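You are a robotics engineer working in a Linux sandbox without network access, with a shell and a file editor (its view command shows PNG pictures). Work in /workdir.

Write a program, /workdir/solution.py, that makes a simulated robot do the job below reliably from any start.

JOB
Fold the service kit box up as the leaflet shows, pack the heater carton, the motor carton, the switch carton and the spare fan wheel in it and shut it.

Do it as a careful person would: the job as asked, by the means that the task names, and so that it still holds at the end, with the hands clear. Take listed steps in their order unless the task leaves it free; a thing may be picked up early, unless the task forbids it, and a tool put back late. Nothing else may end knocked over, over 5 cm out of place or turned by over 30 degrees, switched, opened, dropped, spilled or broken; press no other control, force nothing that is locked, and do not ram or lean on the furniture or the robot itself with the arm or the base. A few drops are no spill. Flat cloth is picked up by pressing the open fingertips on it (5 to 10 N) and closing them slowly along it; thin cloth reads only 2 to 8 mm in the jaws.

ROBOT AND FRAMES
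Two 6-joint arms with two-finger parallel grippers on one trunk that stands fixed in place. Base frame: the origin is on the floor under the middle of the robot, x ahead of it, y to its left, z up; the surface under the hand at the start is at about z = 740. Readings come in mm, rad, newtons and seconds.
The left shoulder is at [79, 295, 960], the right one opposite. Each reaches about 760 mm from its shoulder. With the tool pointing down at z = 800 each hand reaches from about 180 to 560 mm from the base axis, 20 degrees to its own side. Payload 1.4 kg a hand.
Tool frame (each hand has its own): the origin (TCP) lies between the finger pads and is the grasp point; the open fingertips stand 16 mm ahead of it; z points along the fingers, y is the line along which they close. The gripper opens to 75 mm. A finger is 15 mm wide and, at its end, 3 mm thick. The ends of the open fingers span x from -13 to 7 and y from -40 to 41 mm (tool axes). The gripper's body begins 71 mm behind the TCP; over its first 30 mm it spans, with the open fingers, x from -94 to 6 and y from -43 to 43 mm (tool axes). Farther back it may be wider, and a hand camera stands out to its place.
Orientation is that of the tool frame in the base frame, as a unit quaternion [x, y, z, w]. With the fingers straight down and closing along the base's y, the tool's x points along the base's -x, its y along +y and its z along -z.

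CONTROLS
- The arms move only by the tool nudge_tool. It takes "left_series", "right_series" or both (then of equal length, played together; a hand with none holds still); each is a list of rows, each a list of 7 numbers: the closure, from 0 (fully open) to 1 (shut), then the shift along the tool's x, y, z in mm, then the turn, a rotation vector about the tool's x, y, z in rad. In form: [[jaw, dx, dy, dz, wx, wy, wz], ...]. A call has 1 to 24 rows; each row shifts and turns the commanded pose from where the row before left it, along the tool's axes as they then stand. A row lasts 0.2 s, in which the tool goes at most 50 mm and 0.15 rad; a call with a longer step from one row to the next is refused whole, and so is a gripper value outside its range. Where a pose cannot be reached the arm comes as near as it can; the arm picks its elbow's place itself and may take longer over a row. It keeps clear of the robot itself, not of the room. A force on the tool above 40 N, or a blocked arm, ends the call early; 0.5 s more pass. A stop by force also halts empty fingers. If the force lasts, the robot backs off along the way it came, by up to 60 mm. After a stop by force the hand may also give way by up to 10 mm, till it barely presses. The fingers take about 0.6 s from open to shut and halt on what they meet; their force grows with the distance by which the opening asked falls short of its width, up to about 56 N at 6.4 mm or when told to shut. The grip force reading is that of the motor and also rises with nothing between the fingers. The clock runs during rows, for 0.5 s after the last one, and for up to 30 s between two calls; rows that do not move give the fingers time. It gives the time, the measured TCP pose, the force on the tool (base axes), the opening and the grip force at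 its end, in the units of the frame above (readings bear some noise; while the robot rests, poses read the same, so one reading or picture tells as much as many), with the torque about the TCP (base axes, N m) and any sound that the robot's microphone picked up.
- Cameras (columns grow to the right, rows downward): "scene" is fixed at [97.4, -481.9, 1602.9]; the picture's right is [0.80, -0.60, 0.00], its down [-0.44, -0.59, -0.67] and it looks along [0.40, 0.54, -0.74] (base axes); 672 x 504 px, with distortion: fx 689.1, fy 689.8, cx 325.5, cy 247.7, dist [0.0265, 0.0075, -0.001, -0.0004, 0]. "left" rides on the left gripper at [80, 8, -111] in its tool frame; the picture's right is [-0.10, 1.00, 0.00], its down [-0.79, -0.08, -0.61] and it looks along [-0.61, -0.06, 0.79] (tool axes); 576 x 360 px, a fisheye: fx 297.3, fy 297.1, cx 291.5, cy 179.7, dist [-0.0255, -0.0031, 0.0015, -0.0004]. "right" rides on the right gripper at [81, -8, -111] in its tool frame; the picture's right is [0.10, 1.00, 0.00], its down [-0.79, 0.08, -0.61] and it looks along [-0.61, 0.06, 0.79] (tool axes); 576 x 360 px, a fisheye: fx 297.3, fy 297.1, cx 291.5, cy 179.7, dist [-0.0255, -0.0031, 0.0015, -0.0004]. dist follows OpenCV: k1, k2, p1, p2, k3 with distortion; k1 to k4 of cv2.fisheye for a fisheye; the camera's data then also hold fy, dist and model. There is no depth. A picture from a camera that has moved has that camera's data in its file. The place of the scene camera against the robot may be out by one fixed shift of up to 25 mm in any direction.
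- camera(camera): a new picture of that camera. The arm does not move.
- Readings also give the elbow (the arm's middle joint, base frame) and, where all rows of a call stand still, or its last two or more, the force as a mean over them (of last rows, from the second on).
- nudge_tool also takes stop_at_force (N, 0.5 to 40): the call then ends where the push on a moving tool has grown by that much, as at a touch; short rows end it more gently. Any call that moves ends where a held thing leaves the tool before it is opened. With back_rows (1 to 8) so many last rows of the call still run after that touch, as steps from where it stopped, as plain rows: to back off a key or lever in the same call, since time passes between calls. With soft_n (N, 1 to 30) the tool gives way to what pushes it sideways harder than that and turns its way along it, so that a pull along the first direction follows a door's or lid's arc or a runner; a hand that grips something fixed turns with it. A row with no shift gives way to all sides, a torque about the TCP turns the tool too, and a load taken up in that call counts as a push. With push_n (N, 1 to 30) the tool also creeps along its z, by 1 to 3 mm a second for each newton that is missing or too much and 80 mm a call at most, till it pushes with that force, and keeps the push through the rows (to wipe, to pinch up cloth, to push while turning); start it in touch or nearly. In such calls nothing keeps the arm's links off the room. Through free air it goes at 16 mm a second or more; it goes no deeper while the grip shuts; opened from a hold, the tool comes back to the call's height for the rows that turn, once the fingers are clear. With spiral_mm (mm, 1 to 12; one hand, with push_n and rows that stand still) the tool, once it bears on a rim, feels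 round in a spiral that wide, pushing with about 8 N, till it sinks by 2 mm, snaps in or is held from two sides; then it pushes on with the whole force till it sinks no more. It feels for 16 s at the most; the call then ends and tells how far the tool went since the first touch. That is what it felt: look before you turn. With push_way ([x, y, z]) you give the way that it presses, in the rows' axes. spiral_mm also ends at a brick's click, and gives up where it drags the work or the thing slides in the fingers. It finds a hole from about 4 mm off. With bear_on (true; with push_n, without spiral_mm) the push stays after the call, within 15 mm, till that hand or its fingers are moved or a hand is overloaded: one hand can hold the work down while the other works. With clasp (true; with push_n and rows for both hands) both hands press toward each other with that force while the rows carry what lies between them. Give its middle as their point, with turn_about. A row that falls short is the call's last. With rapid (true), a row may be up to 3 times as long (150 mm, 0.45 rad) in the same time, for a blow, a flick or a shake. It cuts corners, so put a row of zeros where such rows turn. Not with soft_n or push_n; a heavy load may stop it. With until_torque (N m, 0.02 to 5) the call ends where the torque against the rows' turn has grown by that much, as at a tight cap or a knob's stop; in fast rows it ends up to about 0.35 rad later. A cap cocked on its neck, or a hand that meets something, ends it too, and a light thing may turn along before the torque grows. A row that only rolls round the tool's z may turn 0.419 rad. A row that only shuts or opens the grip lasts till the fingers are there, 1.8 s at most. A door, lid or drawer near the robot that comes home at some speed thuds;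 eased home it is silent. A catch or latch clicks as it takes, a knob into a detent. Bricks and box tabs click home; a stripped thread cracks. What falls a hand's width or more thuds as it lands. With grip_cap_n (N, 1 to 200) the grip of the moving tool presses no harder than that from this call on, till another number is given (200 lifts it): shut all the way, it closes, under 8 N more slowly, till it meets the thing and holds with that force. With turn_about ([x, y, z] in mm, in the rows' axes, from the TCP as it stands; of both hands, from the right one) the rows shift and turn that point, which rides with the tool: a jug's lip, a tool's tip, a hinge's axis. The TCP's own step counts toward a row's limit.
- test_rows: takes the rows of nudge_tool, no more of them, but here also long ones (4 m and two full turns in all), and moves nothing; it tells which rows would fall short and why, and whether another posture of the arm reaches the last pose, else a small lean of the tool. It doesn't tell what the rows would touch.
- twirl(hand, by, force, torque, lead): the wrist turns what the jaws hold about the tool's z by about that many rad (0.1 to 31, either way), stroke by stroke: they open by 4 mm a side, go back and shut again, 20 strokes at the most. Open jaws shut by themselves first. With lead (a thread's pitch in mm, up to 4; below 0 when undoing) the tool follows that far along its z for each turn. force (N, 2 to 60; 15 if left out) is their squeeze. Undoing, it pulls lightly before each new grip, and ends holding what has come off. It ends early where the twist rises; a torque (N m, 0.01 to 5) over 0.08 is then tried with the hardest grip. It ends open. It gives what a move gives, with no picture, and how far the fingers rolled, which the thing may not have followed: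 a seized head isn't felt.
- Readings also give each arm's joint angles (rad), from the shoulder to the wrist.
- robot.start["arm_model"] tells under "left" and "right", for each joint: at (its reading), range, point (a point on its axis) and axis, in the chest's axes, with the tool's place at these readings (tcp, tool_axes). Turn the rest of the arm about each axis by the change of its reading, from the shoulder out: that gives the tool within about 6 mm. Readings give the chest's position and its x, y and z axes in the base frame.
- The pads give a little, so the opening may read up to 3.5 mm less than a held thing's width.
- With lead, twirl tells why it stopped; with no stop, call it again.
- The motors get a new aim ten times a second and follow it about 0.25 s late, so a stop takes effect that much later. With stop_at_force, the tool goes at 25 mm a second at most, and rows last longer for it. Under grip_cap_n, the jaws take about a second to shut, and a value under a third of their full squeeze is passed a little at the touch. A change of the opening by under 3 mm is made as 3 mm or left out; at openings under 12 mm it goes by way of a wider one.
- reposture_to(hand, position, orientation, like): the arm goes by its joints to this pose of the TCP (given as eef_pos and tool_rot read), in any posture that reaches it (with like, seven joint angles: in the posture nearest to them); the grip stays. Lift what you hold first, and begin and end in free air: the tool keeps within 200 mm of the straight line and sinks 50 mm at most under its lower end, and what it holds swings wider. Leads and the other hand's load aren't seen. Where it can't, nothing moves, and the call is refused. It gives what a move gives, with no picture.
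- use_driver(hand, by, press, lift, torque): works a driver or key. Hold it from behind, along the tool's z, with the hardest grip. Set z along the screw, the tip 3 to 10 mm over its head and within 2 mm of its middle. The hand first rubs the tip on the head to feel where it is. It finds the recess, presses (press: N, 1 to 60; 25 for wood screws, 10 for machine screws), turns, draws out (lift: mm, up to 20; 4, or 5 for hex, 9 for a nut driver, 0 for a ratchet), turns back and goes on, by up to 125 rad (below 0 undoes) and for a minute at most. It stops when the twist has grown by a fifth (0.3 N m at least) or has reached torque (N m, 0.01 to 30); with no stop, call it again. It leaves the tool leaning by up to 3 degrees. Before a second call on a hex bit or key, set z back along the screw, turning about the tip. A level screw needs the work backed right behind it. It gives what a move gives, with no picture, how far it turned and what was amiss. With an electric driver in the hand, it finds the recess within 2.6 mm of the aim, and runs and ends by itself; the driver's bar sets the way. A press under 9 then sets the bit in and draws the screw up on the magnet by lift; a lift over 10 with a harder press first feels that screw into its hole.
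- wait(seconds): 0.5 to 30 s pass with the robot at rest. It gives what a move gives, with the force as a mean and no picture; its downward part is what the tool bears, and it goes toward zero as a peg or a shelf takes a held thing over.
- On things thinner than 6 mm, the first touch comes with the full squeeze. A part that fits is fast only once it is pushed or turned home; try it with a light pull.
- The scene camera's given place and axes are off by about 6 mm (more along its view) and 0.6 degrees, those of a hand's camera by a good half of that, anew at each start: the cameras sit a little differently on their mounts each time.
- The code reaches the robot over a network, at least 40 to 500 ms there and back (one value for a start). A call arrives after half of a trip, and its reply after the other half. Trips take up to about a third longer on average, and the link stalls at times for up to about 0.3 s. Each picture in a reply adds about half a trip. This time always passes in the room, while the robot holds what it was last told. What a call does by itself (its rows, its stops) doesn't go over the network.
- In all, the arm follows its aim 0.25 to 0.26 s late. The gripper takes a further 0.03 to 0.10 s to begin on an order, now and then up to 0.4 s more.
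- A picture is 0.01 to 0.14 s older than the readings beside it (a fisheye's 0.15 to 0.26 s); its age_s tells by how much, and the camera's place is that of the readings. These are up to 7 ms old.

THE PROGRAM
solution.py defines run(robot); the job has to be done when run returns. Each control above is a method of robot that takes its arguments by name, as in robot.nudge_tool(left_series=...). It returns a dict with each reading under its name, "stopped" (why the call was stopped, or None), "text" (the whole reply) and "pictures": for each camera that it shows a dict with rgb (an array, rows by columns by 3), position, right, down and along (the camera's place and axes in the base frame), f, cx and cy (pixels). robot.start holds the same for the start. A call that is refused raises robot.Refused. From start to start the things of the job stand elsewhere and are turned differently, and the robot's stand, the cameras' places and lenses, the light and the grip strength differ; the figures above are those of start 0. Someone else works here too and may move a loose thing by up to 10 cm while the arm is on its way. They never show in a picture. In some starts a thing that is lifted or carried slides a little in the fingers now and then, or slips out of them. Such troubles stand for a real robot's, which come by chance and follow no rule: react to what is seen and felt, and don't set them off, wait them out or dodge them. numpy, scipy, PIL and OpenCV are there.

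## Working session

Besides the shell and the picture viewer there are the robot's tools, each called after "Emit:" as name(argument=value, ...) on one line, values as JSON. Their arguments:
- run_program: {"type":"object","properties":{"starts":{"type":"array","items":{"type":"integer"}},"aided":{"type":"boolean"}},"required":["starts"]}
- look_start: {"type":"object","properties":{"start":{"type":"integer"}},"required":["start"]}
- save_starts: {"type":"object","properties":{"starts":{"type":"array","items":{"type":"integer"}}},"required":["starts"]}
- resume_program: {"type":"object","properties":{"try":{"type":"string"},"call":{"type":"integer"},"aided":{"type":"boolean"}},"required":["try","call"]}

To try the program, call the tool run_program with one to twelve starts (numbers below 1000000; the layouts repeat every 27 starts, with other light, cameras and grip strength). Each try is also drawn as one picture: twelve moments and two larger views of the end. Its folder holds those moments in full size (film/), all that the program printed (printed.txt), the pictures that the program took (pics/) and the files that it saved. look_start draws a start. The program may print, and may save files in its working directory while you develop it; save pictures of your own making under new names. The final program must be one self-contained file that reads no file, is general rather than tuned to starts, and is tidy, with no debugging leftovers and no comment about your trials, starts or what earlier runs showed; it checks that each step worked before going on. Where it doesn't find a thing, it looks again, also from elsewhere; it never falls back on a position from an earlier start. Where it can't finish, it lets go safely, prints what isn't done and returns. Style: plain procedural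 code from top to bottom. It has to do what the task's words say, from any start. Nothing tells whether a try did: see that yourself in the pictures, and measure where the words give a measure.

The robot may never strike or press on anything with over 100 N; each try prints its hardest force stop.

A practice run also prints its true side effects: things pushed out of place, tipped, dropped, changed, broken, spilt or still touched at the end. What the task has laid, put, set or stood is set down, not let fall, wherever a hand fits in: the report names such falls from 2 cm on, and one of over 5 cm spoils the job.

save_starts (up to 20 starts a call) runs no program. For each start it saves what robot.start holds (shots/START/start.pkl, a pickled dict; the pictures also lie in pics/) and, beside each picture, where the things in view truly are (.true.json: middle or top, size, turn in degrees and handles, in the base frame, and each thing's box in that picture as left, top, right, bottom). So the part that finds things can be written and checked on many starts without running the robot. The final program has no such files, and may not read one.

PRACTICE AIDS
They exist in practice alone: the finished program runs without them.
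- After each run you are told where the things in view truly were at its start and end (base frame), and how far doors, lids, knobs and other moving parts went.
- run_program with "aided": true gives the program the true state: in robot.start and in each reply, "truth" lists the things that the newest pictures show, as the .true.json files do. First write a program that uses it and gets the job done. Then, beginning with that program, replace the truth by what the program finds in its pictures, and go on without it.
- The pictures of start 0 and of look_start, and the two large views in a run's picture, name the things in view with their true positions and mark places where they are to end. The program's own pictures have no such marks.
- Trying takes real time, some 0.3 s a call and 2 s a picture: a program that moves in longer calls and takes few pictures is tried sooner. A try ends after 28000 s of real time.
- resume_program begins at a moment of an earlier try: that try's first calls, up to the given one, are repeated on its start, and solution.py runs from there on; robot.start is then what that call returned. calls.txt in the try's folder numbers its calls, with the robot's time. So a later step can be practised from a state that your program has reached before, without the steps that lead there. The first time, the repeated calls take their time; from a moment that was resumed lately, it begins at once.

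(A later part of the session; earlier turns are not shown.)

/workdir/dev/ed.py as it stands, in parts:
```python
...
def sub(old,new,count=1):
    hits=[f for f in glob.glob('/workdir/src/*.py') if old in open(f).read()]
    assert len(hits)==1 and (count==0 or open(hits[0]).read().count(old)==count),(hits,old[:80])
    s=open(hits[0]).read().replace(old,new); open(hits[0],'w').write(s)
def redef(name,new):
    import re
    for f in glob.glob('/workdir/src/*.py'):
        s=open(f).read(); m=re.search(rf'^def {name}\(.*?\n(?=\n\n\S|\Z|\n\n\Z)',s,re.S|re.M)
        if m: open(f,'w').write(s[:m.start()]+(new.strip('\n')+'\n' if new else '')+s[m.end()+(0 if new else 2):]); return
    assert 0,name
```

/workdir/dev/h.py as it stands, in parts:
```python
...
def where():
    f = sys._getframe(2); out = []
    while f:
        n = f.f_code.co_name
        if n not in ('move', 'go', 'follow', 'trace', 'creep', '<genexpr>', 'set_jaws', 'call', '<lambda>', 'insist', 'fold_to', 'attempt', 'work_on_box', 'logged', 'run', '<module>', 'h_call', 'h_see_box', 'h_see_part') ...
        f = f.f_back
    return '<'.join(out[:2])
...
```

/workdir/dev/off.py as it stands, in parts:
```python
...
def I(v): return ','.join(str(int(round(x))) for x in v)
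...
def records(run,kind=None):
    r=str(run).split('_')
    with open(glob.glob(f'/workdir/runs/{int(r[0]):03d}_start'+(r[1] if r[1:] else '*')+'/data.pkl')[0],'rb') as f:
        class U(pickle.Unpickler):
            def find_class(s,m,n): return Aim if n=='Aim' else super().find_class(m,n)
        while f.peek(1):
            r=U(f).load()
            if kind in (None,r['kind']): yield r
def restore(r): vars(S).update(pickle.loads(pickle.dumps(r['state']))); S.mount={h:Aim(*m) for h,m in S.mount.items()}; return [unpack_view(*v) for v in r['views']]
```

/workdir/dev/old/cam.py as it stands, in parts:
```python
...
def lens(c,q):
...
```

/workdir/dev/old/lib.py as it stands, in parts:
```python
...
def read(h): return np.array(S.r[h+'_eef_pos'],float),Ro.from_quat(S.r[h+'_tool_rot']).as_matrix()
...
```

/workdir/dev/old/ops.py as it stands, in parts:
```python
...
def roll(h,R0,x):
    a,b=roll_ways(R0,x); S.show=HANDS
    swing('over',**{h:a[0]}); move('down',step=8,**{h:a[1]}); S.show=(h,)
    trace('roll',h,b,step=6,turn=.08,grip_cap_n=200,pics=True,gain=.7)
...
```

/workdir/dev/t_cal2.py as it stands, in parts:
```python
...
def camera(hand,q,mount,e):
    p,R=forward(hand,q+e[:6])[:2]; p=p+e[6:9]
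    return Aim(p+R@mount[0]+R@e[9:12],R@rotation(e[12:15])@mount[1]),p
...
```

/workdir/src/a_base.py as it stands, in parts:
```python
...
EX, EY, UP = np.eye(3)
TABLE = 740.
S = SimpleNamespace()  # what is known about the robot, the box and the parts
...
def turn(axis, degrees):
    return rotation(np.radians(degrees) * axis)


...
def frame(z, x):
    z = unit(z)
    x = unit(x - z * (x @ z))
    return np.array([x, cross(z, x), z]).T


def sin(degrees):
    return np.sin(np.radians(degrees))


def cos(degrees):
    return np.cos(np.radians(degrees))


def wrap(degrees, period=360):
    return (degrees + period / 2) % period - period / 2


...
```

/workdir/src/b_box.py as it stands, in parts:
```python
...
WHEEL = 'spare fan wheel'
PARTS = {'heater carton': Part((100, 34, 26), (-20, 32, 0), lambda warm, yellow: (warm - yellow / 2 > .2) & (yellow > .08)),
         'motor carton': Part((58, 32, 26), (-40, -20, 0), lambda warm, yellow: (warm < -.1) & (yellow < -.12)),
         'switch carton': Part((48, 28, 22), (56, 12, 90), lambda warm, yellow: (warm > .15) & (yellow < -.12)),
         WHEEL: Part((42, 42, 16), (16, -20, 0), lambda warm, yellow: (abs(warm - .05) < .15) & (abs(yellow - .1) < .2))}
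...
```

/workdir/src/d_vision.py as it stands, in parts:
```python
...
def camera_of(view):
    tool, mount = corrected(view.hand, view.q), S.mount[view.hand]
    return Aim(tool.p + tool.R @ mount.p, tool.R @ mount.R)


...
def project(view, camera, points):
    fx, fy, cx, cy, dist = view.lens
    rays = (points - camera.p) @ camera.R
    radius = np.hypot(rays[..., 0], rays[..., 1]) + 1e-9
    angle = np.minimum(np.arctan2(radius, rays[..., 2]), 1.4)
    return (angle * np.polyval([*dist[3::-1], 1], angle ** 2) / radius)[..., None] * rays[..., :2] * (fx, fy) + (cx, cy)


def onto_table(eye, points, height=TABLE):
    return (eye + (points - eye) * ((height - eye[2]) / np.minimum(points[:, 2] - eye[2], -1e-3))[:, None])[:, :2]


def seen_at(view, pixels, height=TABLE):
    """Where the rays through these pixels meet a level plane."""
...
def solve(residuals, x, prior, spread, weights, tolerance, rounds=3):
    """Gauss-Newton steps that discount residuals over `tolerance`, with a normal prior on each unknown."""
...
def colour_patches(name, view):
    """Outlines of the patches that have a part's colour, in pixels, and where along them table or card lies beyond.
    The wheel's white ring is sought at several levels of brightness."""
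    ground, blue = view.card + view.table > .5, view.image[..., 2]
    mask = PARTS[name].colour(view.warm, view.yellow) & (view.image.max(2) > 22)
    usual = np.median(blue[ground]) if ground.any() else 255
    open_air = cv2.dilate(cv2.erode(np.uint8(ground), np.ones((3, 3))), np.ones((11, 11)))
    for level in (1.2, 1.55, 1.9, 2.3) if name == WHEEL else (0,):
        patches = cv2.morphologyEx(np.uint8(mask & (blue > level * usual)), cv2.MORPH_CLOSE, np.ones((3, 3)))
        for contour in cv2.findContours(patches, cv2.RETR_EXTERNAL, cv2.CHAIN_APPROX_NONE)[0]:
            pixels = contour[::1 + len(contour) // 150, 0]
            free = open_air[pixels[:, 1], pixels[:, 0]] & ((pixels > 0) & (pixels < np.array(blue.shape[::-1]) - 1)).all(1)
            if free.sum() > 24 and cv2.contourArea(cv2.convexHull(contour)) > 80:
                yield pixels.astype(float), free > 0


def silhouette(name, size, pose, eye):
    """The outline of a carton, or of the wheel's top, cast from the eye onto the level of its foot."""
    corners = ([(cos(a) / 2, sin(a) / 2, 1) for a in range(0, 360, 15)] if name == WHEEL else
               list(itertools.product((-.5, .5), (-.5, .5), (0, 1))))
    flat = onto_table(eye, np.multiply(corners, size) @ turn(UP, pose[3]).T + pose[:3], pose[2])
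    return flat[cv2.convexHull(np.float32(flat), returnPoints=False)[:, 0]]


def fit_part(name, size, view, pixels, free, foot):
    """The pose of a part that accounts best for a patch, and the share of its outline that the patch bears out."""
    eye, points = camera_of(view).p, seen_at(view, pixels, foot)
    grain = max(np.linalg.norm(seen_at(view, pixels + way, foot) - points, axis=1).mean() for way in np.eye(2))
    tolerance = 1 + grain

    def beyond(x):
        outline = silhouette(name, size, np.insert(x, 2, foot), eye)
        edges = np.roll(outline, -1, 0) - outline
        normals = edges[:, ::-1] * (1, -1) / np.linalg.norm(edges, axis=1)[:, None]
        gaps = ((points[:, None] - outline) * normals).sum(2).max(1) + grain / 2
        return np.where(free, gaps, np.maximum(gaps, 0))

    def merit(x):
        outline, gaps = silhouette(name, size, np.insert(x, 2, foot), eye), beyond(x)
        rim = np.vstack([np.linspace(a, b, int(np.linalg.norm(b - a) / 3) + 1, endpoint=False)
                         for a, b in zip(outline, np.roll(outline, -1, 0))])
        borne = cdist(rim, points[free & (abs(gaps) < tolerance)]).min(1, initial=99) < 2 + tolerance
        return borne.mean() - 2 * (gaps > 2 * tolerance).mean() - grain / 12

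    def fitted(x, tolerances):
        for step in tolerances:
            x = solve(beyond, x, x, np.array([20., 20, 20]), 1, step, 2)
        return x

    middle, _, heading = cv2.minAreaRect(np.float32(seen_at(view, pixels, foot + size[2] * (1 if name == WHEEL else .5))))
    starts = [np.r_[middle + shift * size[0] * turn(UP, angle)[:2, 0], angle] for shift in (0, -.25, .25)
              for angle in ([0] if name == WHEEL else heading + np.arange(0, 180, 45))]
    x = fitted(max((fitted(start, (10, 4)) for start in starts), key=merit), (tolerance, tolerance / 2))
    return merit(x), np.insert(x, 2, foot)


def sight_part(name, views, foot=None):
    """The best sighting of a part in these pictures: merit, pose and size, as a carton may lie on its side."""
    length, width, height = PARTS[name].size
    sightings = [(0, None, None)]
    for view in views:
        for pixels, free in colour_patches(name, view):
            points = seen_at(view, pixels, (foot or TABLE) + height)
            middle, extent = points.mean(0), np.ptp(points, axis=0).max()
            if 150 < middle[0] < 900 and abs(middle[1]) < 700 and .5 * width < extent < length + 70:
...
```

```bash
cd /workdir && cat src/a_base.py src/b_box.py src/g_run.py
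```

```text
"""Fold the service kit box, pack the four parts into it and shut it.

Lengths are in mm, forces in N and angles in degrees (joint angles in rad). The hand cameras do all the seeing.
The box frame has its origin under the middle of the floor panel, y toward the lid, z up and x toward the robot;
where the lid points to the robot's left it is a mirrored frame, so that one set of moves serves both ways round.
"""
import itertools
import re
from collections import namedtuple
from types import SimpleNamespace

import cv2
import numpy as np
from scipy.ndimage import gaussian_filter, map_coordinates
from scipy.optimize import least_squares
from scipy.spatial.distance import cdist
from scipy.spatial.transform import Rotation

HANDS = ('left', 'right')
SIDE = {'left': 1, 'right': -1}
EX, EY, UP = np.eye(3)
TABLE = 740.
S = SimpleNamespace()  # what is known about the robot, the box and the parts


class Trouble(Exception):
    """A step went wrong and may be tried again."""


class GiveUp(Exception):
    """A step cannot be finished."""


# ---------------------------------------------------------------- geometry

def unit(v):
    return np.asarray(v, float) / np.linalg.norm(v)


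def cross(a, b):
    return np.array([a[1] * b[2] - a[2] * b[1], a[2] * b[0] - a[0] * b[2], a[0] * b[1] - a[1] * b[0]])


def rotation(vector):
    return cv2.Rodrigues(np.asarray(vector, float))[0]


def turn(axis, degrees):
    return rotation(np.radians(degrees) * axis)


def turn_vector(R):
    return Rotation.from_matrix(R).as_rotvec()


def frame(z, x):
    z = unit(z)
    x = unit(x - z * (x @ z))
    return np.array([x, cross(z, x), z]).T


def sin(degrees):
    return np.sin(np.radians(degrees))


def cos(degrees):
    return np.cos(np.radians(degrees))


def wrap(degrees, period=360):
    return (degrees + period / 2) % period - period / 2


def outside(points, outline):
    """Distance of plane points from a convex, counter-clockwise outline; 0 within it."""
    edges = np.roll(outline, -1, 0) - outline
    offsets = points[:, None] - outline
    along = np.clip((offsets * edges).sum(2) / (edges * edges).sum(1), 0, 1)
    beyond = (offsets[..., 0] * edges[:, 1] > offsets[..., 1] * edges[:, 0]).any(1)
    return beyond * np.linalg.norm(offsets - along[..., None] * edges, axis=2).min(1)


# ---------------------------------------------------------------- the arms

LOW = np.array([-2.58, -1.536, 0.035, -1.536, -1.536, -2.059])
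HIGH = np.array([2.58, 2.059, 3.054, 1.536, 1.536, 2.059])
STIFFNESS = np.array([80., 80, 80, 10, 10, 10])  # N m per rad
UPPER_ARM, FOREARM, WRIST, ELBOW_OFFSET = 264., 252.3, 74., 0.2402
TIP = 16.  # poses are those of the point between the fingertips, this far ahead of the TCP
WRIST_TO_TIP = np.array([44.4, 0, 182.2])


def shoulder(hand):
    return np.array([60., 300. * SIDE[hand], 960.])


def inverse(hand, p, R):
    """Joint angles for a pose, and how much farther the arm could stretch."""
    wrist = p - R @ WRIST_TO_TIP - shoulder(hand)
    yaw = np.arctan2(wrist[1], wrist[0])
    out = np.array([np.cos(yaw), np.sin(yaw), 0])
    across, z = cross(UP, out), R[:, 2]
    pitch = np.arctan2(z @ out, z[2]) % (2 * np.pi)
    link = np.sin(pitch) * out + np.cos(pitch) * UP
    x = cross(across, link)
    span = wrist - WRIST * link - 20 * out
    length = np.linalg.norm(span)
    bend = np.arccos(np.clip((length ** 2 - UPPER_ARM ** 2 - FOREARM ** 2) / (2 * UPPER_ARM * FOREARM), -1, 1))
    lift = np.arctan2(span @ out, span[2]) - np.arctan2(FOREARM * np.sin(bend), UPPER_ARM + FOREARM * np.cos(bend))
    elbow = bend + ELBOW_OFFSET
    roll = np.arctan2(R[:, 0] @ cross(z, x), R[:, 0] @ x)
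    q = np.array([-yaw, lift, elbow, pitch - lift - elbow, np.arcsin(np.clip(z @ across, -1, 1)), -roll])
    return q, UPPER_ARM + FOREARM - length


def forward(hand, q):
    """Pose of the fingertips, and the axis and place of each joint."""
    out = np.array([np.cos(q[0]), -np.sin(q[0]), 0])
    across = cross(UP, out)
    links = [np.sin(a) * out + np.cos(a) * UP for a in (q[1], q[1] + q[2] - ELBOW_OFFSET, q[1] + q[2] + q[3])]
    places = np.cumsum([shoulder(hand), 20 * out, UPPER_ARM * links[0], FOREARM * links[1], WRIST * links[2], 0 * UP], 0)
    swivel = cross(across, links[2])
    z = links[2] * np.cos(q[4]) + across * np.sin(q[4])
    x = swivel * np.cos(q[5]) - cross(z, swivel) * np.sin(q[5])
    R = np.array([x, cross(z, x), z]).T
    return places[5] + R @ WRIST_TO_TIP, R, np.array([-UP, across, across, across, -swivel, -z]), places


def sag(q):
    """How far the links give under the arm's own weight beyond what the motors read, joint by joint."""
    upper, fore, hand = np.sin([q[1], q[1] + q[2] - ELBOW_OFFSET, q[1] + q[2] + q[3]])
    return np.array([0, .018 * (upper + .6 * fore + .18 * hand) - .029, .01, .014 * hand, 0, 0])


def finger_points(step):
    """Surface of one finger in tool axes, with its pad at y = 0 and its back toward +y."""
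    depths = [0, 8, 16, 26, 36, 46, 56, 66, 80]
    points = []
    for depth in np.arange(0, 80.1, step):
        thickness = np.interp(depth, depths, [2.8, 4.2, 5.6, 7.5, 11.5, 16, 20, 24, 24])
        edge = -np.interp(depth, depths, [5, 13, 19, 25, 31, 38, 45, 54, 70])
        points += [(5, thickness, -depth), (edge / 2, thickness, -depth), (edge, .7 * thickness, -depth)]
    return np.array(points)


def hand_model():
    """Points on the hand; the fourth column is the share of the opening by which a point moves."""
    finger = finger_points(10)
    points = [(x, side * y * back, z, side / 2) for x, y, z in finger for side in (1, -1) for back in (0, 1)]
    points += [(x, y, z, 0) for x in np.linspace(-94, 6, 6) for y in np.linspace(-46, 46, 6) for z in (-87, -117)]
    points += [(36 * cos(a) - 44, 36 * sin(a), -z, 0) for z in (136, 161, 186, 211) for a in range(0, 360, 36)]
    points += [(x, 0, -141, 0) for x in (10, 30, 50)]
    points += [(x, y, z, 0) for x in (68, 88, 108) for y in (-26, 0, 26) for z in (-157, -137, -117)]
    return np.array(points)


HAND = hand_model()
SHUT_FINGERS = np.vstack([finger_points(2)[:99] * [1, side, 1] for side in (1, -1)])
# Balls round the forearm (0), the two wrist links (1, 2) and the hand (3): link, centre, radius.
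BALLS = np.array([
    (0, 0, 0, -200, 30), (0, 0, 0, -144, 30), (0, 0, 0, -80, 26), (1, 0, 0, -67, 49), (1, -75, -8, -16, 26),
    (1, -85, -13, 19, 13), (1, -85, 19, -15, 15), (1, -81, 13, 14, 17), (1, -50, 0, -2, 32), (2, -2, 0, 4, 36),
    (2, 0, 0, 60, 22), (3, -95, -52, -79, 12), (3, -95, 54, -82, 12), (3, -50, -50, -81, 9), (3, -50, 57, -71, 11),
    (3, -7, -64, -81, 7), (3, -3, 65, -81, 7), (3, -50, 0, -54, 12), (3, -8, 0, -26, 12), (3, 4, 0, -8, 15),
    (3, 93, 0, -143, 10), (3, 87, 0, -120, 7), (3, 35, 0, -133, 9)])


def hand_points(p, R, width):
    return p + (HAND[:, :3] + np.outer(HAND[:, 3], width * EY)) @ R.T


def arm_balls(hand, p, R):
    _, _, axes, places = forward(hand, inverse(hand, p, R)[0])
    across, swivel = axes[1], -axes[4]
    links = [frame(places[3] - places[2], cross(across, places[3] - places[2])),
             frame(places[4] - places[3], swivel), frame(R[:, 2], swivel), R]
    link = BALLS[:, 0]
    centres = np.array([places[3], places[4], places[4], p])[link]
    return np.c_[centres + np.einsum('kij,kj->ki', np.array(links)[link], BALLS[:, 1:4]), BALLS[:, 4]]


def apart(balls, others):
    return (cdist(balls[:, :3], others[:, :3]) - balls[:, 3, None] - others[:, 3]).min()


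# ---------------------------------------------------------------- the box and the parts

Panel = namedtuple('Panel', 'parent hinge out length outline')
CARD = 3.
ENDS = {'near': 1, 'far': -1}


def blank_model():
    """The panels as they lie in the flat blank; each one folds up about its hinge."""
    panels = {}

    def add(name, parent, hinge, out, corners):
        outline = cv2.convexHull(np.float32(corners))[:, 0].astype(float)
        length = ((outline - hinge) @ out[:2]).max()
        panels[name] = Panel(parent, np.array([*hinge, CARD / 2]), out, length, outline)

    for name, parent, start, end, widths in (
            ('floor', None, -69, 69, (86.5, 86.5)), ('front', 'floor', -69, -118, (87.5, 87.5)),
            ('top', 'front', -118, -125, (82.5, 82.5)), ('inner', 'top', -125, -170, (82, 80)),
            ('back', 'floor', 69, 118, (85.5, 85.5)), ('lid', 'back', 118, 246, (82, 82)),
            ('flap', 'lid', 246, 286, (77, 65.5))):
        corners = [(sign * x, y) for x, y in zip(widths, (start, end)) for sign in (1, -1)]
        add(name, parent, (0, start), EY * np.sign(end - start), corners)
    for end, sign in ENDS.items():
        for name, parent, hinge, out, corners in (
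                ('side', 'floor', (86.5, 0), EX, [(86.5, -65.5), (135, -65.5), (135, 65.5), (86.5, 65.5)]),
                ('front ear', end + ' side', (106.5, -65.5), -EY,
                 [(89, -124), (123, -124), (133.5, -103), (133.5, -65.5), (89, -65.5)]),
                ('back ear', end + ' side', (106.5, 65.5), EY,
                 [(89, 65.5), (133.5, 65.5), (133.5, 101), (123, 122), (89, 122)]),
                ('wing', 'lid', (82, 196), EX,
                 [(82, 124), (91, 127), (101, 135), (112, 150), (122, 169), (122, 224), (82, 239)])):
            add(f'{end} {name}', parent, np.multiply(hinge, (sign, 1)), out * (sign, 1, 1),
                np.multiply(corners, (sign, 1)))
    return panels


PANELS = blank_model()
SIDES, FRONT_EARS, BACK_EARS, WINGS = ([f'{end} {name}' for end in ENDS]
                                       for name in ('side', 'front ear', 'back ear', 'wing'))
LOCKED = {'front': 89, 'top': 86, 'inner': 94, **dict.fromkeys(SIDES + FRONT_EARS, 90)}  # by the front wall's tabs
# In the order of packing: size, place in the box (x, y, turn), and colour by log(red/green) and log(green/blue).
Part = namedtuple('Part', 'size place colour')
WHEEL = 'spare fan wheel'
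PARTS = {'heater carton': Part((100, 34, 26), (-20, 32, 0), lambda warm, yellow: (warm - yellow / 2 > .2) & (yellow > .08)),
         'motor carton': Part((58, 32, 26), (-40, -20, 0), lambda warm, yellow: (warm < -.1) & (yellow < -.12)),
         'switch carton': Part((48, 28, 22), (56, 12, 90), lambda warm, yellow: (warm > .15) & (yellow < -.12)),
         WHEEL: Part((42, 42, 16), (16, -20, 0), lambda warm, yellow: (abs(warm - .05) < .15) & (abs(yellow - .1) < .2))}


def hinge_axis(name):
    return cross(PANELS[name].out, UP)


def folded(angles):
    """Rotation and shift that take each panel from the flat blank to its place at these hinge angles."""
    places = {'floor': (np.eye(3), np.zeros(3))}
    for name, panel in PANELS.items():
        if panel.parent:
            axes, shift = places[panel.parent]
            R = turn(hinge_axis(name), angles[name])
            places[name] = axes @ R, shift + axes @ (panel.hinge - R @ panel.hinge)
    return places


def bent(changes):
    return {**S.angles, **changes}


def box_frame(pose=None):
    """Origin and axes of the box frame; a pose is x, y and the heading of the lid."""
    x, y, heading = S.pose if pose is None else pose
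    return np.array([x, y, TABLE]), turn(UP, heading - 90) * (S.mirror, 1, 1)


def card_gap(points, ignore=()):
    origin, axes = box_frame()
    points = (points - origin) @ axes
    gap = 40.
    for name, (R, shift) in folded(S.angles).items():
        near = (points - shift) @ R - UP * CARD / 2
        near = near[abs(near[:, 2]) < gap]
        if name not in ignore and len(near):
            gap = min(gap, np.hypot(outside(near[:, :2], PANELS[name].outline), near[:, 2]).min() - CARD / 2)
    return gap


def part_points(name, pose):
    """Points all over a part; its pose is x, y, the height of its foot and its heading."""
    size = np.array(S.sizes[name])
    grid = np.array(list(itertools.product(*(np.linspace(-1, 1, length // 15 + 2) for length in size))))
    if name == WHEEL:
        grid[:, :2] /= np.maximum(1, np.hypot(*grid[:, :2].T))[:, None]
    return (grid + UP) * size / 2 @ turn(UP, pose[3]).T + pose[:3]


def part_gap(points, ignore=()):
    gap = 40.
    for name, pose in S.parts.items():
        if name not in ignore:
            half = np.array(S.sizes[name]) / 2
            beyond = abs((points - pose[:3]) @ turn(UP, pose[3]) - UP * half[2]) - half
            gap = min(gap, np.linalg.norm(np.maximum(beyond, 0), axis=1).min())
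    return gap


# ---------------------------------------------------------------- the job

def begin(robot):
    S.robot, S.reply, S.carried, S.clicked, S.latched = robot, robot.start, None, False, False
    S.errors, S.usual_errors, S.sightings = *({hand: np.zeros(9) for hand in HANDS} for _ in range(2)), []
    S.sent = {hand: reading(hand) for hand in HANDS}
    S.aim = {hand: actual(hand)._replace(width=75) for hand in HANDS}
    S.jaws = dict.fromkeys(HANDS, 0.)
    S.mount = {hand: given_mount(hand) for hand in HANDS}
    S.pose, S.place, S.mirror, S.angles = np.array([450., 0, -90]), None, 1, dict.fromkeys(PANELS, 0.)
    S.parts, S.sizes = {}, {name: part.size for name, part in PARTS.items()}


def raise_side(name, tried):
    ratchet(choose(scoop_options(name, (0, -35, 35), HANDS), tried), 60)


def raise_inner_wall(name, tried):
    ratchet(choose(scoop_options(name, (0, -15, 15), HANDS, (42, 36)), tried), 24)


def raise_lid_panel(name, tried):
    offsets = (0, -35, 35) if name == 'flap' else (0, 14)
    ratchet(with_hold(scoop_options(name, offsets, [S.lid_hand]), TRAY_SPOTS, tried), 58)


def raise_first_side():
    """The first side is the handle by which the blank is brought to the working place."""
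    scores = [max([-1] + [option.score for option in scoop_options(name, (0, -35, 35), HANDS)]) for name in SIDES]
    fold_to(SIDES[np.argmax(scores)], 52, raise_side)
    work_at(FOLDING, 15)
    insist('measure the blank at the working place', lambda: S.sightings[1:], lambda _: calibrate(), 3)


def fold_sides():
    fold_to('inner', 17, raise_inner_wall)  # later the ears would be in the gripper's way
    for name in SIDES:
        fold_to(name, 52, raise_side)
    for name in SIDES:
        fold_to(name, 69, crease_side, wanted=90)


def fold_ears():
    for name in BACK_EARS + FRONT_EARS:
        fold_to(name, 70, fold_ear)
    for name in SIDES:
        fold_to(name, 68, nudge_side, wanted=74)


def fold_front_wall():
    work_on_box('lock the front wall', lambda: S.latched, roll_front_wall)
    for name in BACK_EARS:
        fold_to(name, 83, lambda name, tried: fold_ear(name, tried, 172), wanted=88)


def fold_back_wall():
    work_at(TIPPING, 15)
    work_on_box('fold the back wall', lambda: S.angles['back'] > 20, crease_back_wall)
    work_on_box('lay the lid flat', lambda: S.angles['back'] < 9, flatten_lid)


def fold_wings_and_flap():
    for name, place in zip(WINGS, (TIPPING, SHUTTING)):
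        work_at(place, 15)
        fold_to(name, 52, raise_lid_panel)
        fold_to(name, 90, iron_wing)
    fold_to('flap', 52, raise_lid_panel)


def pack_parts():
    for name in PARTS:
        handle(f'pack the {name}', name, in_tray, pack)


def shut_box():
    centre_box(SHUTTING, 25)
    insist('shut the lid', is_shut, shut_lid, 5)


STEPS = (('find the blank and the parts', survey), ('clear the table round the blank', clear_table),
         ('raise the first side', raise_first_side), ('fold the sides', fold_sides), ('fold the ears', fold_ears),
         ('fold the front wall', fold_front_wall), ('fold the back wall', fold_back_wall),
         ('fold the wings and the flap', fold_wings_and_flap), ('pack the parts', pack_parts), ('shut the box', shut_box))


def run(robot):
    begin(robot)
    for index, (_, step) in enumerate(STEPS):
        try:
            step()
        except (Trouble, GiveUp) as reason:
            back_off()
            print(f'Stopped ({reason}). Not done: ' + ', '.join(task for task, _ in STEPS[index:]) + '.')
            return
    print('The box is folded, packed and shut.')
```

```bash
cd /workdir && python3 dev/show.py 109_12 750 1.5 && python3 - <<'P'
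exec(open('/workdir/dev/off.py').read())
for r in records('109_12','part'):
    if r['n']==750:
        v,=restore(r); n=r['name']
        for pixels,free in colour_patches(n,v):
            points=seen_at(v,pixels,TABLE+26); print(len(pixels),free.sum(),points.mean(0),np.ptp(points,axis=0))
            if len(pixels)>50: print(fit_part(n,PARTS[n].size,v,pixels,free,TABLE))
        print(S.parts[n], r['tparts'][n])
P
```

```text
[662.02452215 293.78893102 740.          53.04555494] [656.72911655 288.95688662 740.          54.        ]
```

View /workdir/v/s.png

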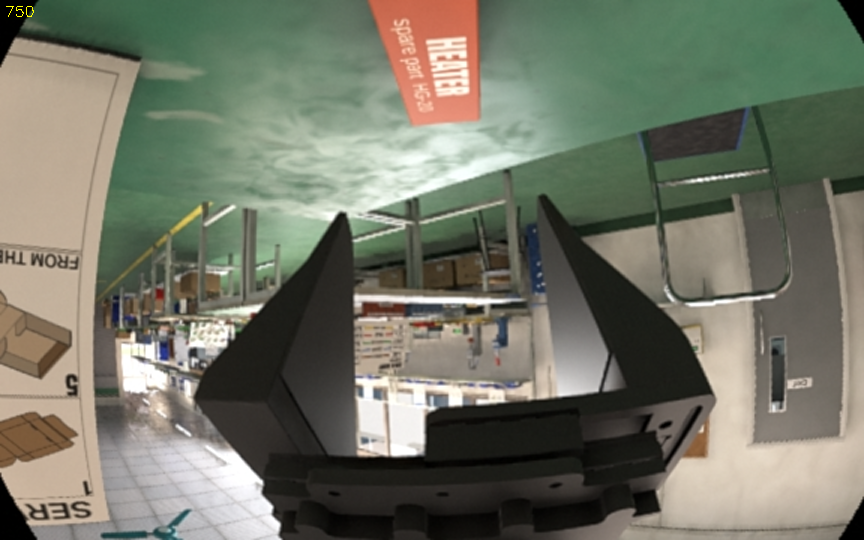

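```bash
cd /workdir && python3 - <<'P'
exec(open('/workdir/dev/off.py').read())
for r in records('109_12','part'):
    if r['n']==750:
        v,=restore(r); n=r['name']
        mask = PARTS[n].colour(v.warm, v.yellow) & (v.image.max(2) > 22)
        cv2.imwrite('v/s.png',np.dstack([mask*255,v.table*255,v.card*255]).astype(np.uint8))
        print(v.image[40,280],v.image[40,240],v.image[40,330],v.image[90,300], v.warm[40,280],v.yellow[40,280])
        print(camera_of(v))
P
```

```text
[214.39435  126.26337  102.808365] [109.378105 128.35071  109.51581 ] [121.13129  138.9615   123.963196] [215.26215 230.09448 219.2292 ] 0.51062346 0.19520712
Aim(p=array([560.37471987, 173.01738286, 859.52592314]), R=array([[-0.74875207,  0.12668952,  0.65063054],
       [ 0.65979149,  0.04826051,  0.7498974 ],
       [ 0.06360438,  0.99076773, -0.11972383]]), width=None, force=None, at=None)
```

View /workdir/v/s.png

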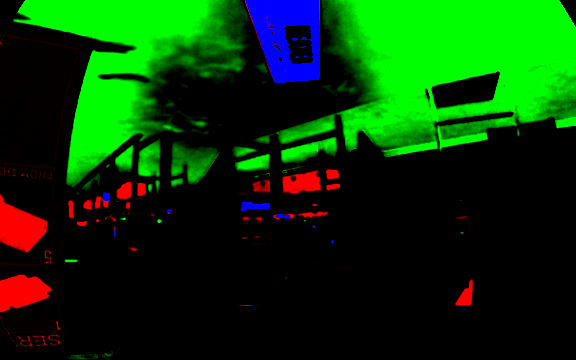

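```bash
cd /workdir && cat dev/ed.py; ls runs | tail -22; cat > dev/t_part2.py <<'P'
# t_part2.py runs : errors of all recorded part sightings (old vs current code is compared by diffing outputs)
exec(open('/workdir/dev/off.py').read())
for run in sys.argv[1:]:
    for r in records(run,'part'):
        vs=restore(r); n=r['name']; t=r['tparts'] and r['tparts'][n]
        m,p,s=sight_part(n,vs)
        e=None if p is None or t is None else np.r_[p[:2]-t[:2],wrap(p[3]-t[3],180)*(n!=WHEEL)]
        print(run,r['n'],n[:6],r['where'].split(':')[0],f'{m:.2f}','-' if e is None else I(e),'S' if s is not None and s!=PARTS[n].size else '',flush=True)
P
time python3 dev/t_part2.py 109_12 109_2 109_14 104_25 104_7 104_0 > /tmp/p_old.txt 2>&1; wc -l /tmp/p_old.txt; tail -3 /tmp/p_old.txt
```

```text
import glob
def sub(old,new,count=1):
    hits=[f for f in glob.glob('/workdir/src/*.py') if old in open(f).read()]
    assert len(hits)==1 and (count==0 or open(hits[0]).read().count(old)==count),(hits,old[:80])
    s=open(hits[0]).read().replace(old,new); open(hits[0],'w').write(s)
def redef(name,new):
    import re
    for f in glob.glob('/workdir/src/*.py'):
        s=open(f).read(); m=re.search(rf'^def {name}\(.*?\n(?=\n\n\S|\Z|\n\n\Z)',s,re.S|re.M)
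        if m: open(f,'w').write(s[:m.start()]+(new.strip('\n')+'\n' if new else '')+s[m.end()+(0 if new else 2):]); return
    assert 0,name
097_start0
097_start25
097_start7
097_start8
098_start0
099_start0
100_start25
101_start0
101_start25
101_start8
102_start25
102_start8
103_start25
104_start25
104_start8
105_start8
106_start8
107_start8
108_start8
109_start12
109_start14
109_start2
89 /tmp/p_old.txt
             ~~~~~~~^^^^^^^^^^^^
  File "<string>", line 17, in records
IndexError: list index out of range
real	0m12.729s
user	0m11.216s
sys	0m0.360s
```

```bash
cd /workdir && R="109_12 109_2 109_14 104_25 104_8 101_0 97_7 97_0 99_0 107_8"; python3 dev/t_part2.py $R > /tmp/p_old.txt 2>&1; python3 - <<'P'
exec(open('/workdir/dev/ed.py').read())
sub("""    ground, blue = view.card + view.table > .5, view.image[..., 2]
""","""    blue = view.image[..., 2]
    glare = (view.warm < -.04) & (view.yellow > 0) & (blue > 80)
    ground = (view.card + view.table > .5) | glare
""")
P
python3 dev/t_part2.py $R > /tmp/p_new.txt 2>&1; wc -l /tmp/p_new.txt; paste -d'|' /tmp/p_old.txt /tmp/p_new.txt | awk -F'|' '$1!=$2 {n=split($2,a," "); print $1, " => ", a[5],a[6],a[7]}' | head -70; echo; awk '$5<.5' /tmp/p_new.txt
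```

```text
160 /tmp/p_new.txt
109_12 55 spare  survey 0.70 3,1,0   =>  0.68 3,0,0 
109_12 750 heater take_up 0.00 -   =>  0.58 -6,-5,-1 
109_12 780 heater take_up 0.00 -   =>  0.57 -6,-6,-1 
109_12 810 heater take_up 0.00 -   =>  0.57 -6,-5,-1 
109_12 840 heater take_up 0.00 -   =>  0.58 -6,-5,-1 
109_12 870 heater take_up 0.00 -   =>  0.58 -6,-6,0 
109_2 108 switch carry 0.92 -1,-1,0   =>  0.93 -1,-1,0 
109_2 1023 heater rake 0.39 -7,4,0   =>  0.30 0,-1,3 
109_2 1038 heater take_up 0.41 -3,0,-1   =>  0.31 -19,13,-1 S
109_2 1089 switch take_up 0.90 -1,-2,0   =>  0.93 -1,-2,0 
109_2 1134 spare  carry 0.87 1,1,0   =>  0.86 0,1,0 
109_14 55 spare  survey 0.58 0,-1,0   =>  0.62 1,-1,0 
109_14 1056 spare  carry 0.73 1,0,0   =>  0.71 1,0,0 
109_14 1084 spare  carry 0.74 -3,0,0   =>  0.72 -3,0,0 
104_25 932 spare  carry 0.59 0,0,0   =>  0.60 0,0,0 
104_8 56 heater survey 0.37 2,6,0   =>  0.56 1,6,-2 
104_8 56 spare  survey 0.88 1,-3,0   =>  0.88 0,-3,0 
101_0 55 spare  survey 0.72 -5,-3,0   =>  0.76 -5,-3,0 
101_0 774 heater take_up 0.52 -5,0,1   =>  0.75 -4,0,0 
101_0 811 heater take_up 0.53 -5,-2,0   =>  0.76 -5,-3,-1 
101_0 934 spare  take_up 0.65 -8,-2,0   =>  0.67 -8,-2,0 
101_0 937 spare  take_up 0.64 -8,-2,0   =>  0.65 -8,-2,0 
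101_0 951 spare  carry 0.56 -4,-3,0   =>  0.63 -4,-3,0 
97_7 41 spare  survey 0.81 2,-2,0   =>  0.85 3,-2,0 
97_7 670 motor  rake 0.40 -14,-3,-9   =>  0.39 -14,-3,-9 
97_7 676 motor  rake 0.45 -12,0,-5   =>  0.38 -12,0,-4 
97_7 747 spare  take_up 0.42 -5,-4,0   =>  0.53 -5,-4,0 
97_7 749 spare  take_up 0.13 145,124,0   =>  0.18 -6,-4,0 
97_0 41 motor  survey 0.40 1,-1,1   =>  0.42 -7,-14,3 
97_0 41 spare  survey 0.72 -7,-4,0   =>  0.80 -7,-4,0 

109_2 1016 heater rake 0.37 0,-4,4 
109_2 1023 heater rake 0.30 0,-1,3 
109_2 1038 heater take_up 0.31 -19,13,-1 S
104_25 886 switch carry 0.05 43,-2,-4 
104_8 73 motor  take_up 0.48 -6,4,3 
104_8 97 spare  take_up 0.30 0,4,0 
101_0 55 motor  survey 0.45 -6,-10,2 
101_0 884 switch take_up 0.45 -11,-11,5 
97_7 670 motor  rake 0.39 -14,-3,-9 
97_7 676 motor  rake 0.38 -12,0,-4 
97_7 684 motor  take_up 0.29 -17,3,7 
97_7 686 motor  take_up 0.26 -14,-3,-1 
97_7 749 spare  take_up 0.18 -6,-4,0 
97_7 761 spare  carry 0.27 -2,-1,0 
97_0 41 motor  survey 0.42 -7,-14,3 
97_0 63 motor  find_part 0.49 2,0,1 
```

```bash
cd /workdir && cat > dev/t_patch.py <<'P'
# t_patch.py run:call ... : draws the colour patches (free = yellow, not free = red), fitted (cyan) and true (magenta) outline
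exec(open('/workdir/dev/off.py').read())
ims=[]
for a in sys.argv[1:]:
    run,c=a.split(':')
    for r in records(run,'part'):
        if r['n']==int(c):
            v=restore(r)[0]; n=r['name']; im=cv2.resize(v.image[:,:,::-1].astype(np.uint8),None,fx=1.5,fy=1.5)
            for px,free in colour_patches(n,v):
                for p,f in zip(px,free): cv2.circle(im,tuple(int(x*1.5) for x in p),1,(0,255,255) if f else (0,0,255),-1)
            m,p,s=sight_part(n,[v]); t=r['tparts'][n]; cam=camera_of(v)
            for pose,size,col in ((p,s,(255,255,0)),(t,PARTS[n].size,(255,0,255))):
                if pose is not None:
                    o=silhouette(n,size,pose,cam.p); cv2.polylines(im,[np.int32(1.5*project(v,cam,np.c_[o,np.full(len(o),pose[2])]))],True,col,1)
            cv2.putText(im,f'{a} {m:.2f}',(4,16),0,.5,(0,255,255),1); ims.append(im); break
ims+=[ims[0]*0]*(len(ims)%2)
cv2.imwrite('/workdir/v/s.png',np.vstack([np.hstack(ims[i:i+2]) for i in range(0,len(ims),2)]))
P
python3 dev/t_patch.py 109_2:1038 109_2:1023 97_7:684 101_0:884
```

```text
(no output)
```

View /workdir/v/s.png

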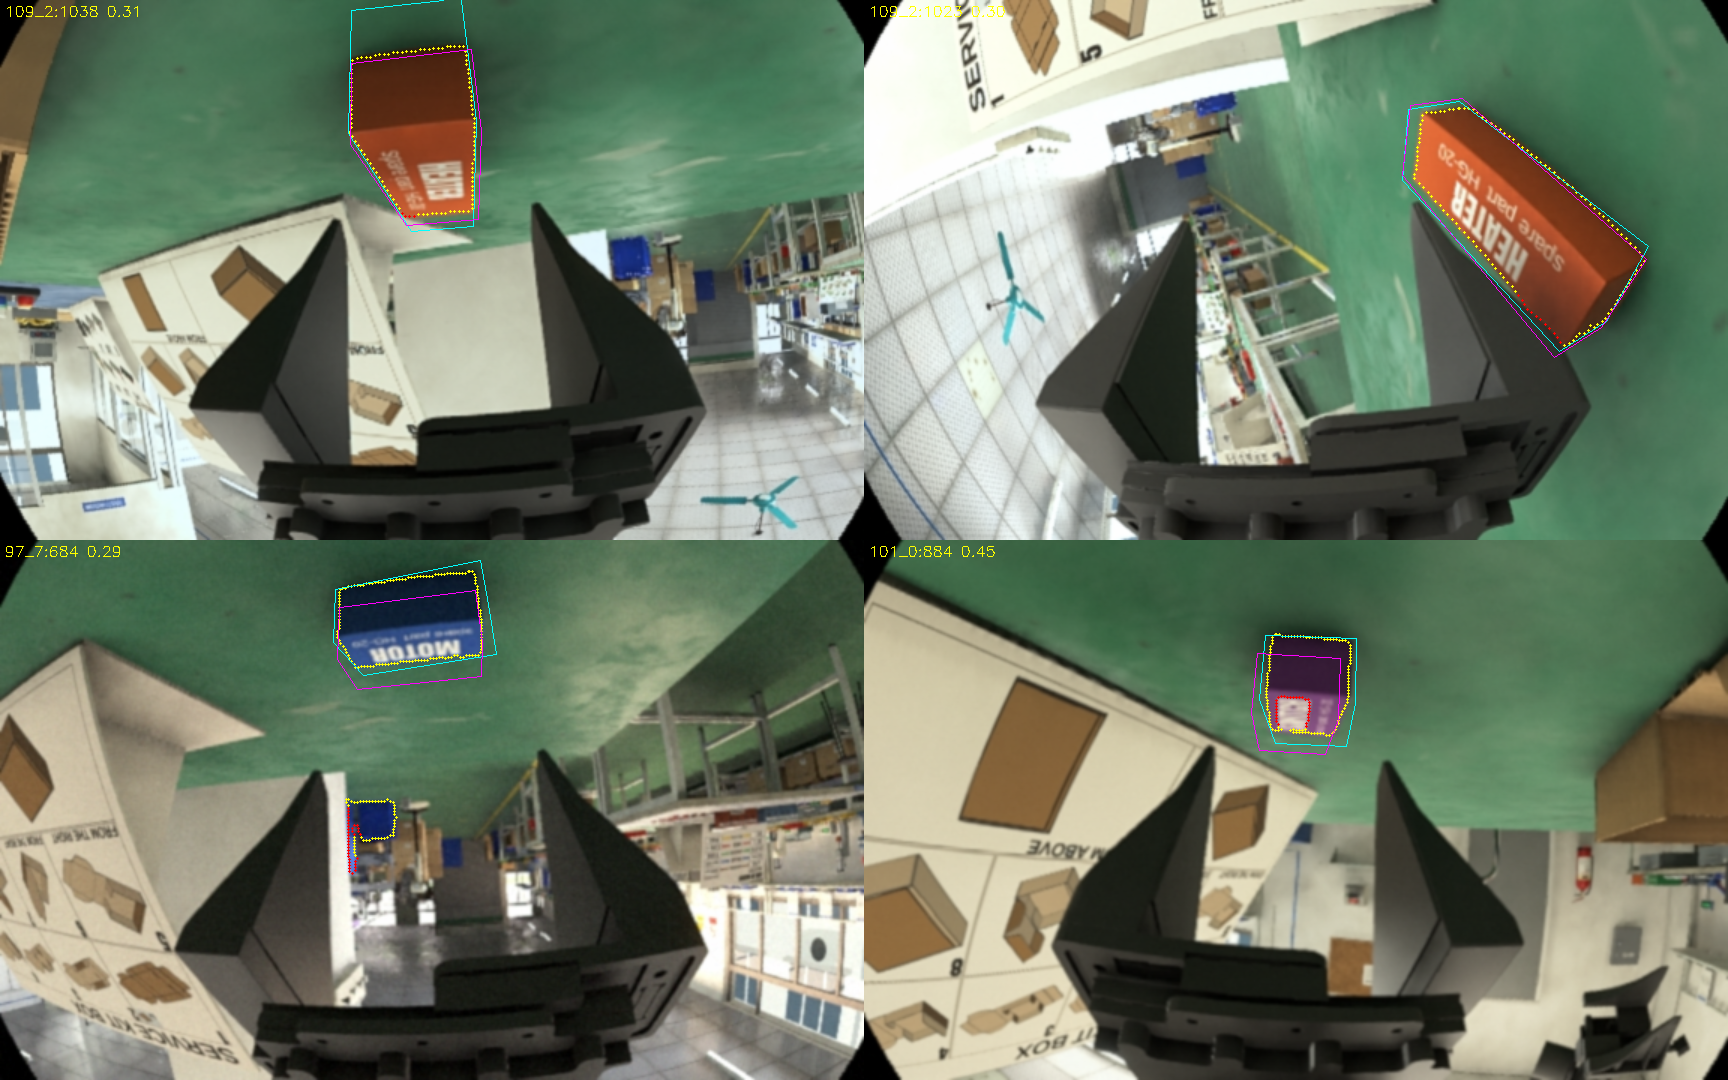

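```bash
cd /workdir && cp -r src /tmp/src_109 && grep -n "seen_at\|onto_table\|silhouette" src/*.py dev/h.py | cut -c1-140 && python3 - <<'P'
exec(open('/workdir/dev/ed.py').read())
redef('onto_table','')
redef('seen_at','''
def rays_through(view, pixels):
    fx, fy, cx, cy, dist = view.lens
    flat = (pixels - (cx, cy)) / (fx, fy)
    angle = radius = np.linalg.norm(flat, axis=1) + 1e-9
    for _ in range(6):
        angle = radius / np.polyval([*dist[3::-1], 1], angle ** 2)
    return np.c_[flat * (np.sin(angle) / radius)[:, None], np.cos(angle)] @ camera_of(view).R.T


def seen_at(view, pixels, height):
    """Where the rays through these pixels meet a level plane."""
    eye, rays = camera_of(view).p, rays_through(view, pixels)
    return (eye + rays * (height - eye[2]) / np.minimum(rays[:, 2:], -1e-3))[:, :2]
''')
redef('silhouette','''
def part_corners(name, size, pose):
    """The corners of a carton, or points round the wheel's top."""
    corners = ([(cos(a) / 2, sin(a) / 2, 1) for a in range(0, 360, 15)] if name == WHEEL else
               list(itertools.product((-.5, .5), (-.5, .5), (0, 1))))
    return np.multiply(corners, size) @ turn(UP, pose[3]).T + pose[:3]
''')
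redef('fit_part','''
def fit_part(name, size, view, pixels, free, foot):
    """The pose of a part that accounts best for a patch, and the share of its outline that the patch bears out.
    They are compared on a screen that stands at the part and faces the camera."""
    eye, level = camera_of(view).p, foot + size[2] * (1 if name == WHEEL else .5)
    middle, _, heading = cv2.minAreaRect(np.float32(seen_at(view, pixels, level)))
    sight = np.r_[middle, level] - eye
    distance, screen = np.linalg.norm(sight), frame(sight, camera_of(view).R[:, 0])
    grain = distance / view.lens[0]
    tolerance = 1 + grain

    def on_screen(rays):
        return (rays @ screen)[:, :2] * distance / (rays @ screen)[:, 2:]

    def outline_of(pose):
        corners = on_screen(part_corners(name, size, pose) - eye)
        return corners[cv2.convexHull(np.float32(corners), returnPoints=False)[:, 0]]

    def beyond(pose):
        outline = outline_of(pose)
        edges = np.roll(outline, -1, 0) - outline
        normals = edges[:, ::-1] * (1, -1) / np.linalg.norm(edges, axis=1)[:, None]
        gaps = ((points[:, None] - outline) * normals).sum(2).max(1) + grain / 2
        return np.where(free, gaps, np.maximum(gaps, 0))

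    def merit(pose):
        outline, gaps = outline_of(pose), beyond(pose)
        rim = np.vstack([np.linspace(a, b, int(np.linalg.norm(b - a) / 3) + 1, endpoint=False)
                         for a, b in zip(outline, np.roll(outline, -1, 0))])
        borne = cdist(rim, points[free & (abs(gaps) < tolerance)]).min(1, initial=99) < 2 + tolerance
        doubt = grain * distance / -sight[2] / 12 + ((pose[2] - foot) / 25) ** 2
        return borne.mean() - 2 * (gaps > 2 * tolerance).mean() - doubt

    def fitted(pose, tolerances, give):
        for step in tolerances:
            pose = solve(beyond, pose, np.r_[pose[:2], foot, pose[3]], np.array([40, 40, give, 40]),
                         6 / len(points) / grain ** 2, step, 2)
        return pose

    points = on_screen(rays_through(view, pixels))
    starts = [np.r_[middle + shift * size[0] * turn(UP, angle)[:2, 0], foot, angle] for shift in (0, -.25, .25)
              for angle in ([0] if name == WHEEL else heading + np.arange(0, 180, 45))]
    pose = fitted(max((fitted(start, (10, 4), 1.) for start in starts), key=merit), (tolerance, tolerance / 2), GIVE)
    return merit(pose), np.r_[pose[:2], foot, pose[3]]
''')
sub("def part_corners","GIVE=2.5\n\n\ndef part_corners")
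P
R="109_12 109_2 109_14 104_25 104_8 101_0 97_7 97_0 99_0 107_8"; python3 dev/t_part2.py $R > /tmp/p_new2.txt 2>&1
cat > /tmp/cmp.py <<'P'
import sys,numpy as np
def load(f):
    o=[]
    for l in open(f):
        w=l.split(); e=[float(x) for x in w[5].split(',')] if w[5]!='-' else [99,99,99]; o.append((l.strip(),float(w[4]),np.hypot(*e[:2]),abs(e[2]),'S' in w[6:]))
    return o
a,b=load(sys.argv[1]),load(sys.argv[2])
for o in (a,b):
    e=np.array([x[2] for x in o]); print('n',len(o),'med',np.median(e),'p90',np.percentile(e,90),'>8:',(e>8).sum(),'ang>3',sum(x[3]>3 for x in o),'S',sum(x[4] for x in o),'m<.35',sum(x[1]<.35 for x in o),'m<.5',sum(x[1]<.5 for x in o))
for x,y in zip(a,b):
    if abs(x[2]-y[2])>2.5 or y[1]<.5 or y[4] or y[2]>8: print(x[0],'=>',*y[0].split()[4:])
P
python3 /tmp/cmp.py /tmp/p_new.txt /tmp/p_new2.txt
```

```text
src/d_vision.py:48:def onto_table(eye, points, height=TABLE):
src/d_vision.py:52:def seen_at(view, pixels, height=TABLE):
src/d_vision.py:61:    return onto_table(camera.p, camera.p + rays @ camera.R.T, height)
src/d_vision.py:356:def silhouette(name, size, pose, eye):
src/d_vision.py:360:    flat = onto_table(eye, np.multiply(corners, size) @ turn(UP, pose[3]).T + pose[:3], pose[2])
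src/d_vision.py:366:    eye, points = camera_of(view).p, seen_at(view, pixels, foot)
src/d_vision.py:367:    grain = max(np.linalg.norm(seen_at(view, pixels + way, foot) - points, axis=1).mean() for way in np.eye(2))
src/d_vision.py:371:        outline = silhouette(name, size, np.insert(x, 2, foot), eye)
src/d_vision.py:378:        outline, gaps = silhouette(name, size, np.insert(x, 2, foot), eye), beyond(x)
src/d_vision.py:389:    middle, _, heading = cv2.minAreaRect(np.float32(seen_at(view, pixels, foot + size[2] * (1 if name == WHEEL else .5))
src/d_vision.py:402:            points = seen_at(view, pixels, (foot or TABLE) + height)
n 160 med 4.0 p90 8.94427190999916 >8: 23 ang>3 12 S 4 m<.35 8 m<.5 16
n 160 med 3.605551275463989 p90 7.615773105863909 >8: 13 ang>3 7 S 3 m<.35 2 m<.5 12
109_12 750 heater take_up 0.58 -6,-5,-1 => 0.44 -3,-1,0
109_12 780 heater take_up 0.57 -6,-6,-1 => 0.44 -3,-2,-1
109_12 810 heater take_up 0.57 -6,-5,-1 => 0.44 -3,-1,0
109_12 840 heater take_up 0.58 -6,-5,-1 => 0.45 -2,-1,-1
109_12 870 heater take_up 0.58 -6,-6,0 => 0.46 -3,-1,0
109_2 56 heater survey 0.61 11,4,1 => 0.60 12,3,2
109_2 1023 heater rake 0.30 0,-1,3 => 0.76 5,3,1
109_2 1035 heater take_up 0.71 -8,4,0 => 0.63 1,-2,0
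109_2 1038 heater take_up 0.31 -19,13,-1 S => 0.81 3,-3,0
109_2 1051 heater carry 0.73 5,-1,0 => 0.60 2,-1,0
109_2 1106 switch carry 0.70 1,-1,3 S => 0.75 2,-1,2 S
109_14 1046 spare  take_up 0.81 -4,3,0 => 0.84 -8,3,0
104_25 801 heater take_up 0.73 0,0,1 => 0.70 0,4,0
104_25 841 motor  take_up 0.76 -5,-1,0 => 0.85 0,-2,0
104_25 869 switch take_up 0.91 -5,0,0 => 0.90 -1,0,0
104_25 872 switch take_up 0.52 -7,-1,-7 => 0.87 1,1,0
104_25 886 switch carry 0.05 43,-2,-4 => 0.16 42,-2,-4
104_8 70 motor  take_up 0.72 -5,3,0 => 0.88 -1,2,0
104_8 73 motor  take_up 0.48 -6,4,3 => 0.65 0,1,1
104_8 83 motor  carry 0.72 -6,3,0 => 0.88 -2,3,0
104_8 97 spare  take_up 0.30 0,4,0 => 0.32 0,5,0
101_0 55 motor  survey 0.45 -6,-10,2 => 0.40 2,1,4
101_0 55 switch survey 0.51 -5,-8,-8 => 0.53 -4,-7,-11
101_0 771 heater take_up 0.80 -7,-4,0 => 0.88 -2,0,0
101_0 808 heater take_up 0.69 -8,-5,-1 => 0.63 -6,-3,-1
101_0 811 heater take_up 0.76 -5,-3,-1 => 0.90 -2,-1,-1
101_0 843 motor  rake 0.91 -6,0,0 => 0.90 -3,1,0
101_0 881 switch take_up 0.71 -13,-15,-1 => 0.71 -7,-3,-1
101_0 884 switch take_up 0.45 -11,-11,5 => 0.79 -4,0,-1
101_0 895 switch carry 0.75 -13,-3,0 => 0.87 -4,-3,0
101_0 906 switch take_up 0.93 -8,-4,0 => 0.93 -7,-5,0
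101_0 909 switch take_up 0.94 -7,-2,1 => 0.93 -7,-4,1
101_0 923 switch carry 0.68 -2,-2,4 S => 0.69 -1,-2,3 S
101_0 934 spare  take_up 0.67 -8,-2,0 => 0.69 -9,0,0
101_0 937 spare  take_up 0.65 -8,-2,0 => 0.62 -10,0,0
97_7 41 motor  survey 0.51 4,5,-1 => 0.46 5,5,3
97_7 670 motor  rake 0.39 -14,-3,-9 => 0.52 -10,0,-4
97_7 676 motor  rake 0.38 -12,0,-4 => 0.77 -6,4,-1
97_7 684 motor  take_up 0.29 -17,3,7 => 0.83 -6,1,1
97_7 686 motor  take_up 0.26 -14,-3,-1 => 0.68 -3,-2,0
97_7 739 switch carry 0.72 -2,-1,2 S => 0.71 -1,-1,1 S
97_7 749 spare  take_up 0.18 -6,-4,0 => 0.58 -8,1,0
97_7 761 spare  carry 0.27 -2,-1,0 => 0.48 -5,-1,0
97_0 41 motor  survey 0.42 -7,-14,3 => 0.41 -7,-14,5
97_0 41 switch survey 0.63 -9,-11,-7 => 0.57 -8,-11,-10
97_0 41 spare  survey 0.80 -7,-4,0 => 0.78 -8,-4,0
97_0 63 motor  find_part 0.49 2,0,1 => 0.47 3,0,3
107_8 891 motor  take_up 0.85 -7,0,0 => 0.91 -4,0,0
107_8 894 motor  take_up 0.71 -7,0,0 => 0.88 -2,0,0
```

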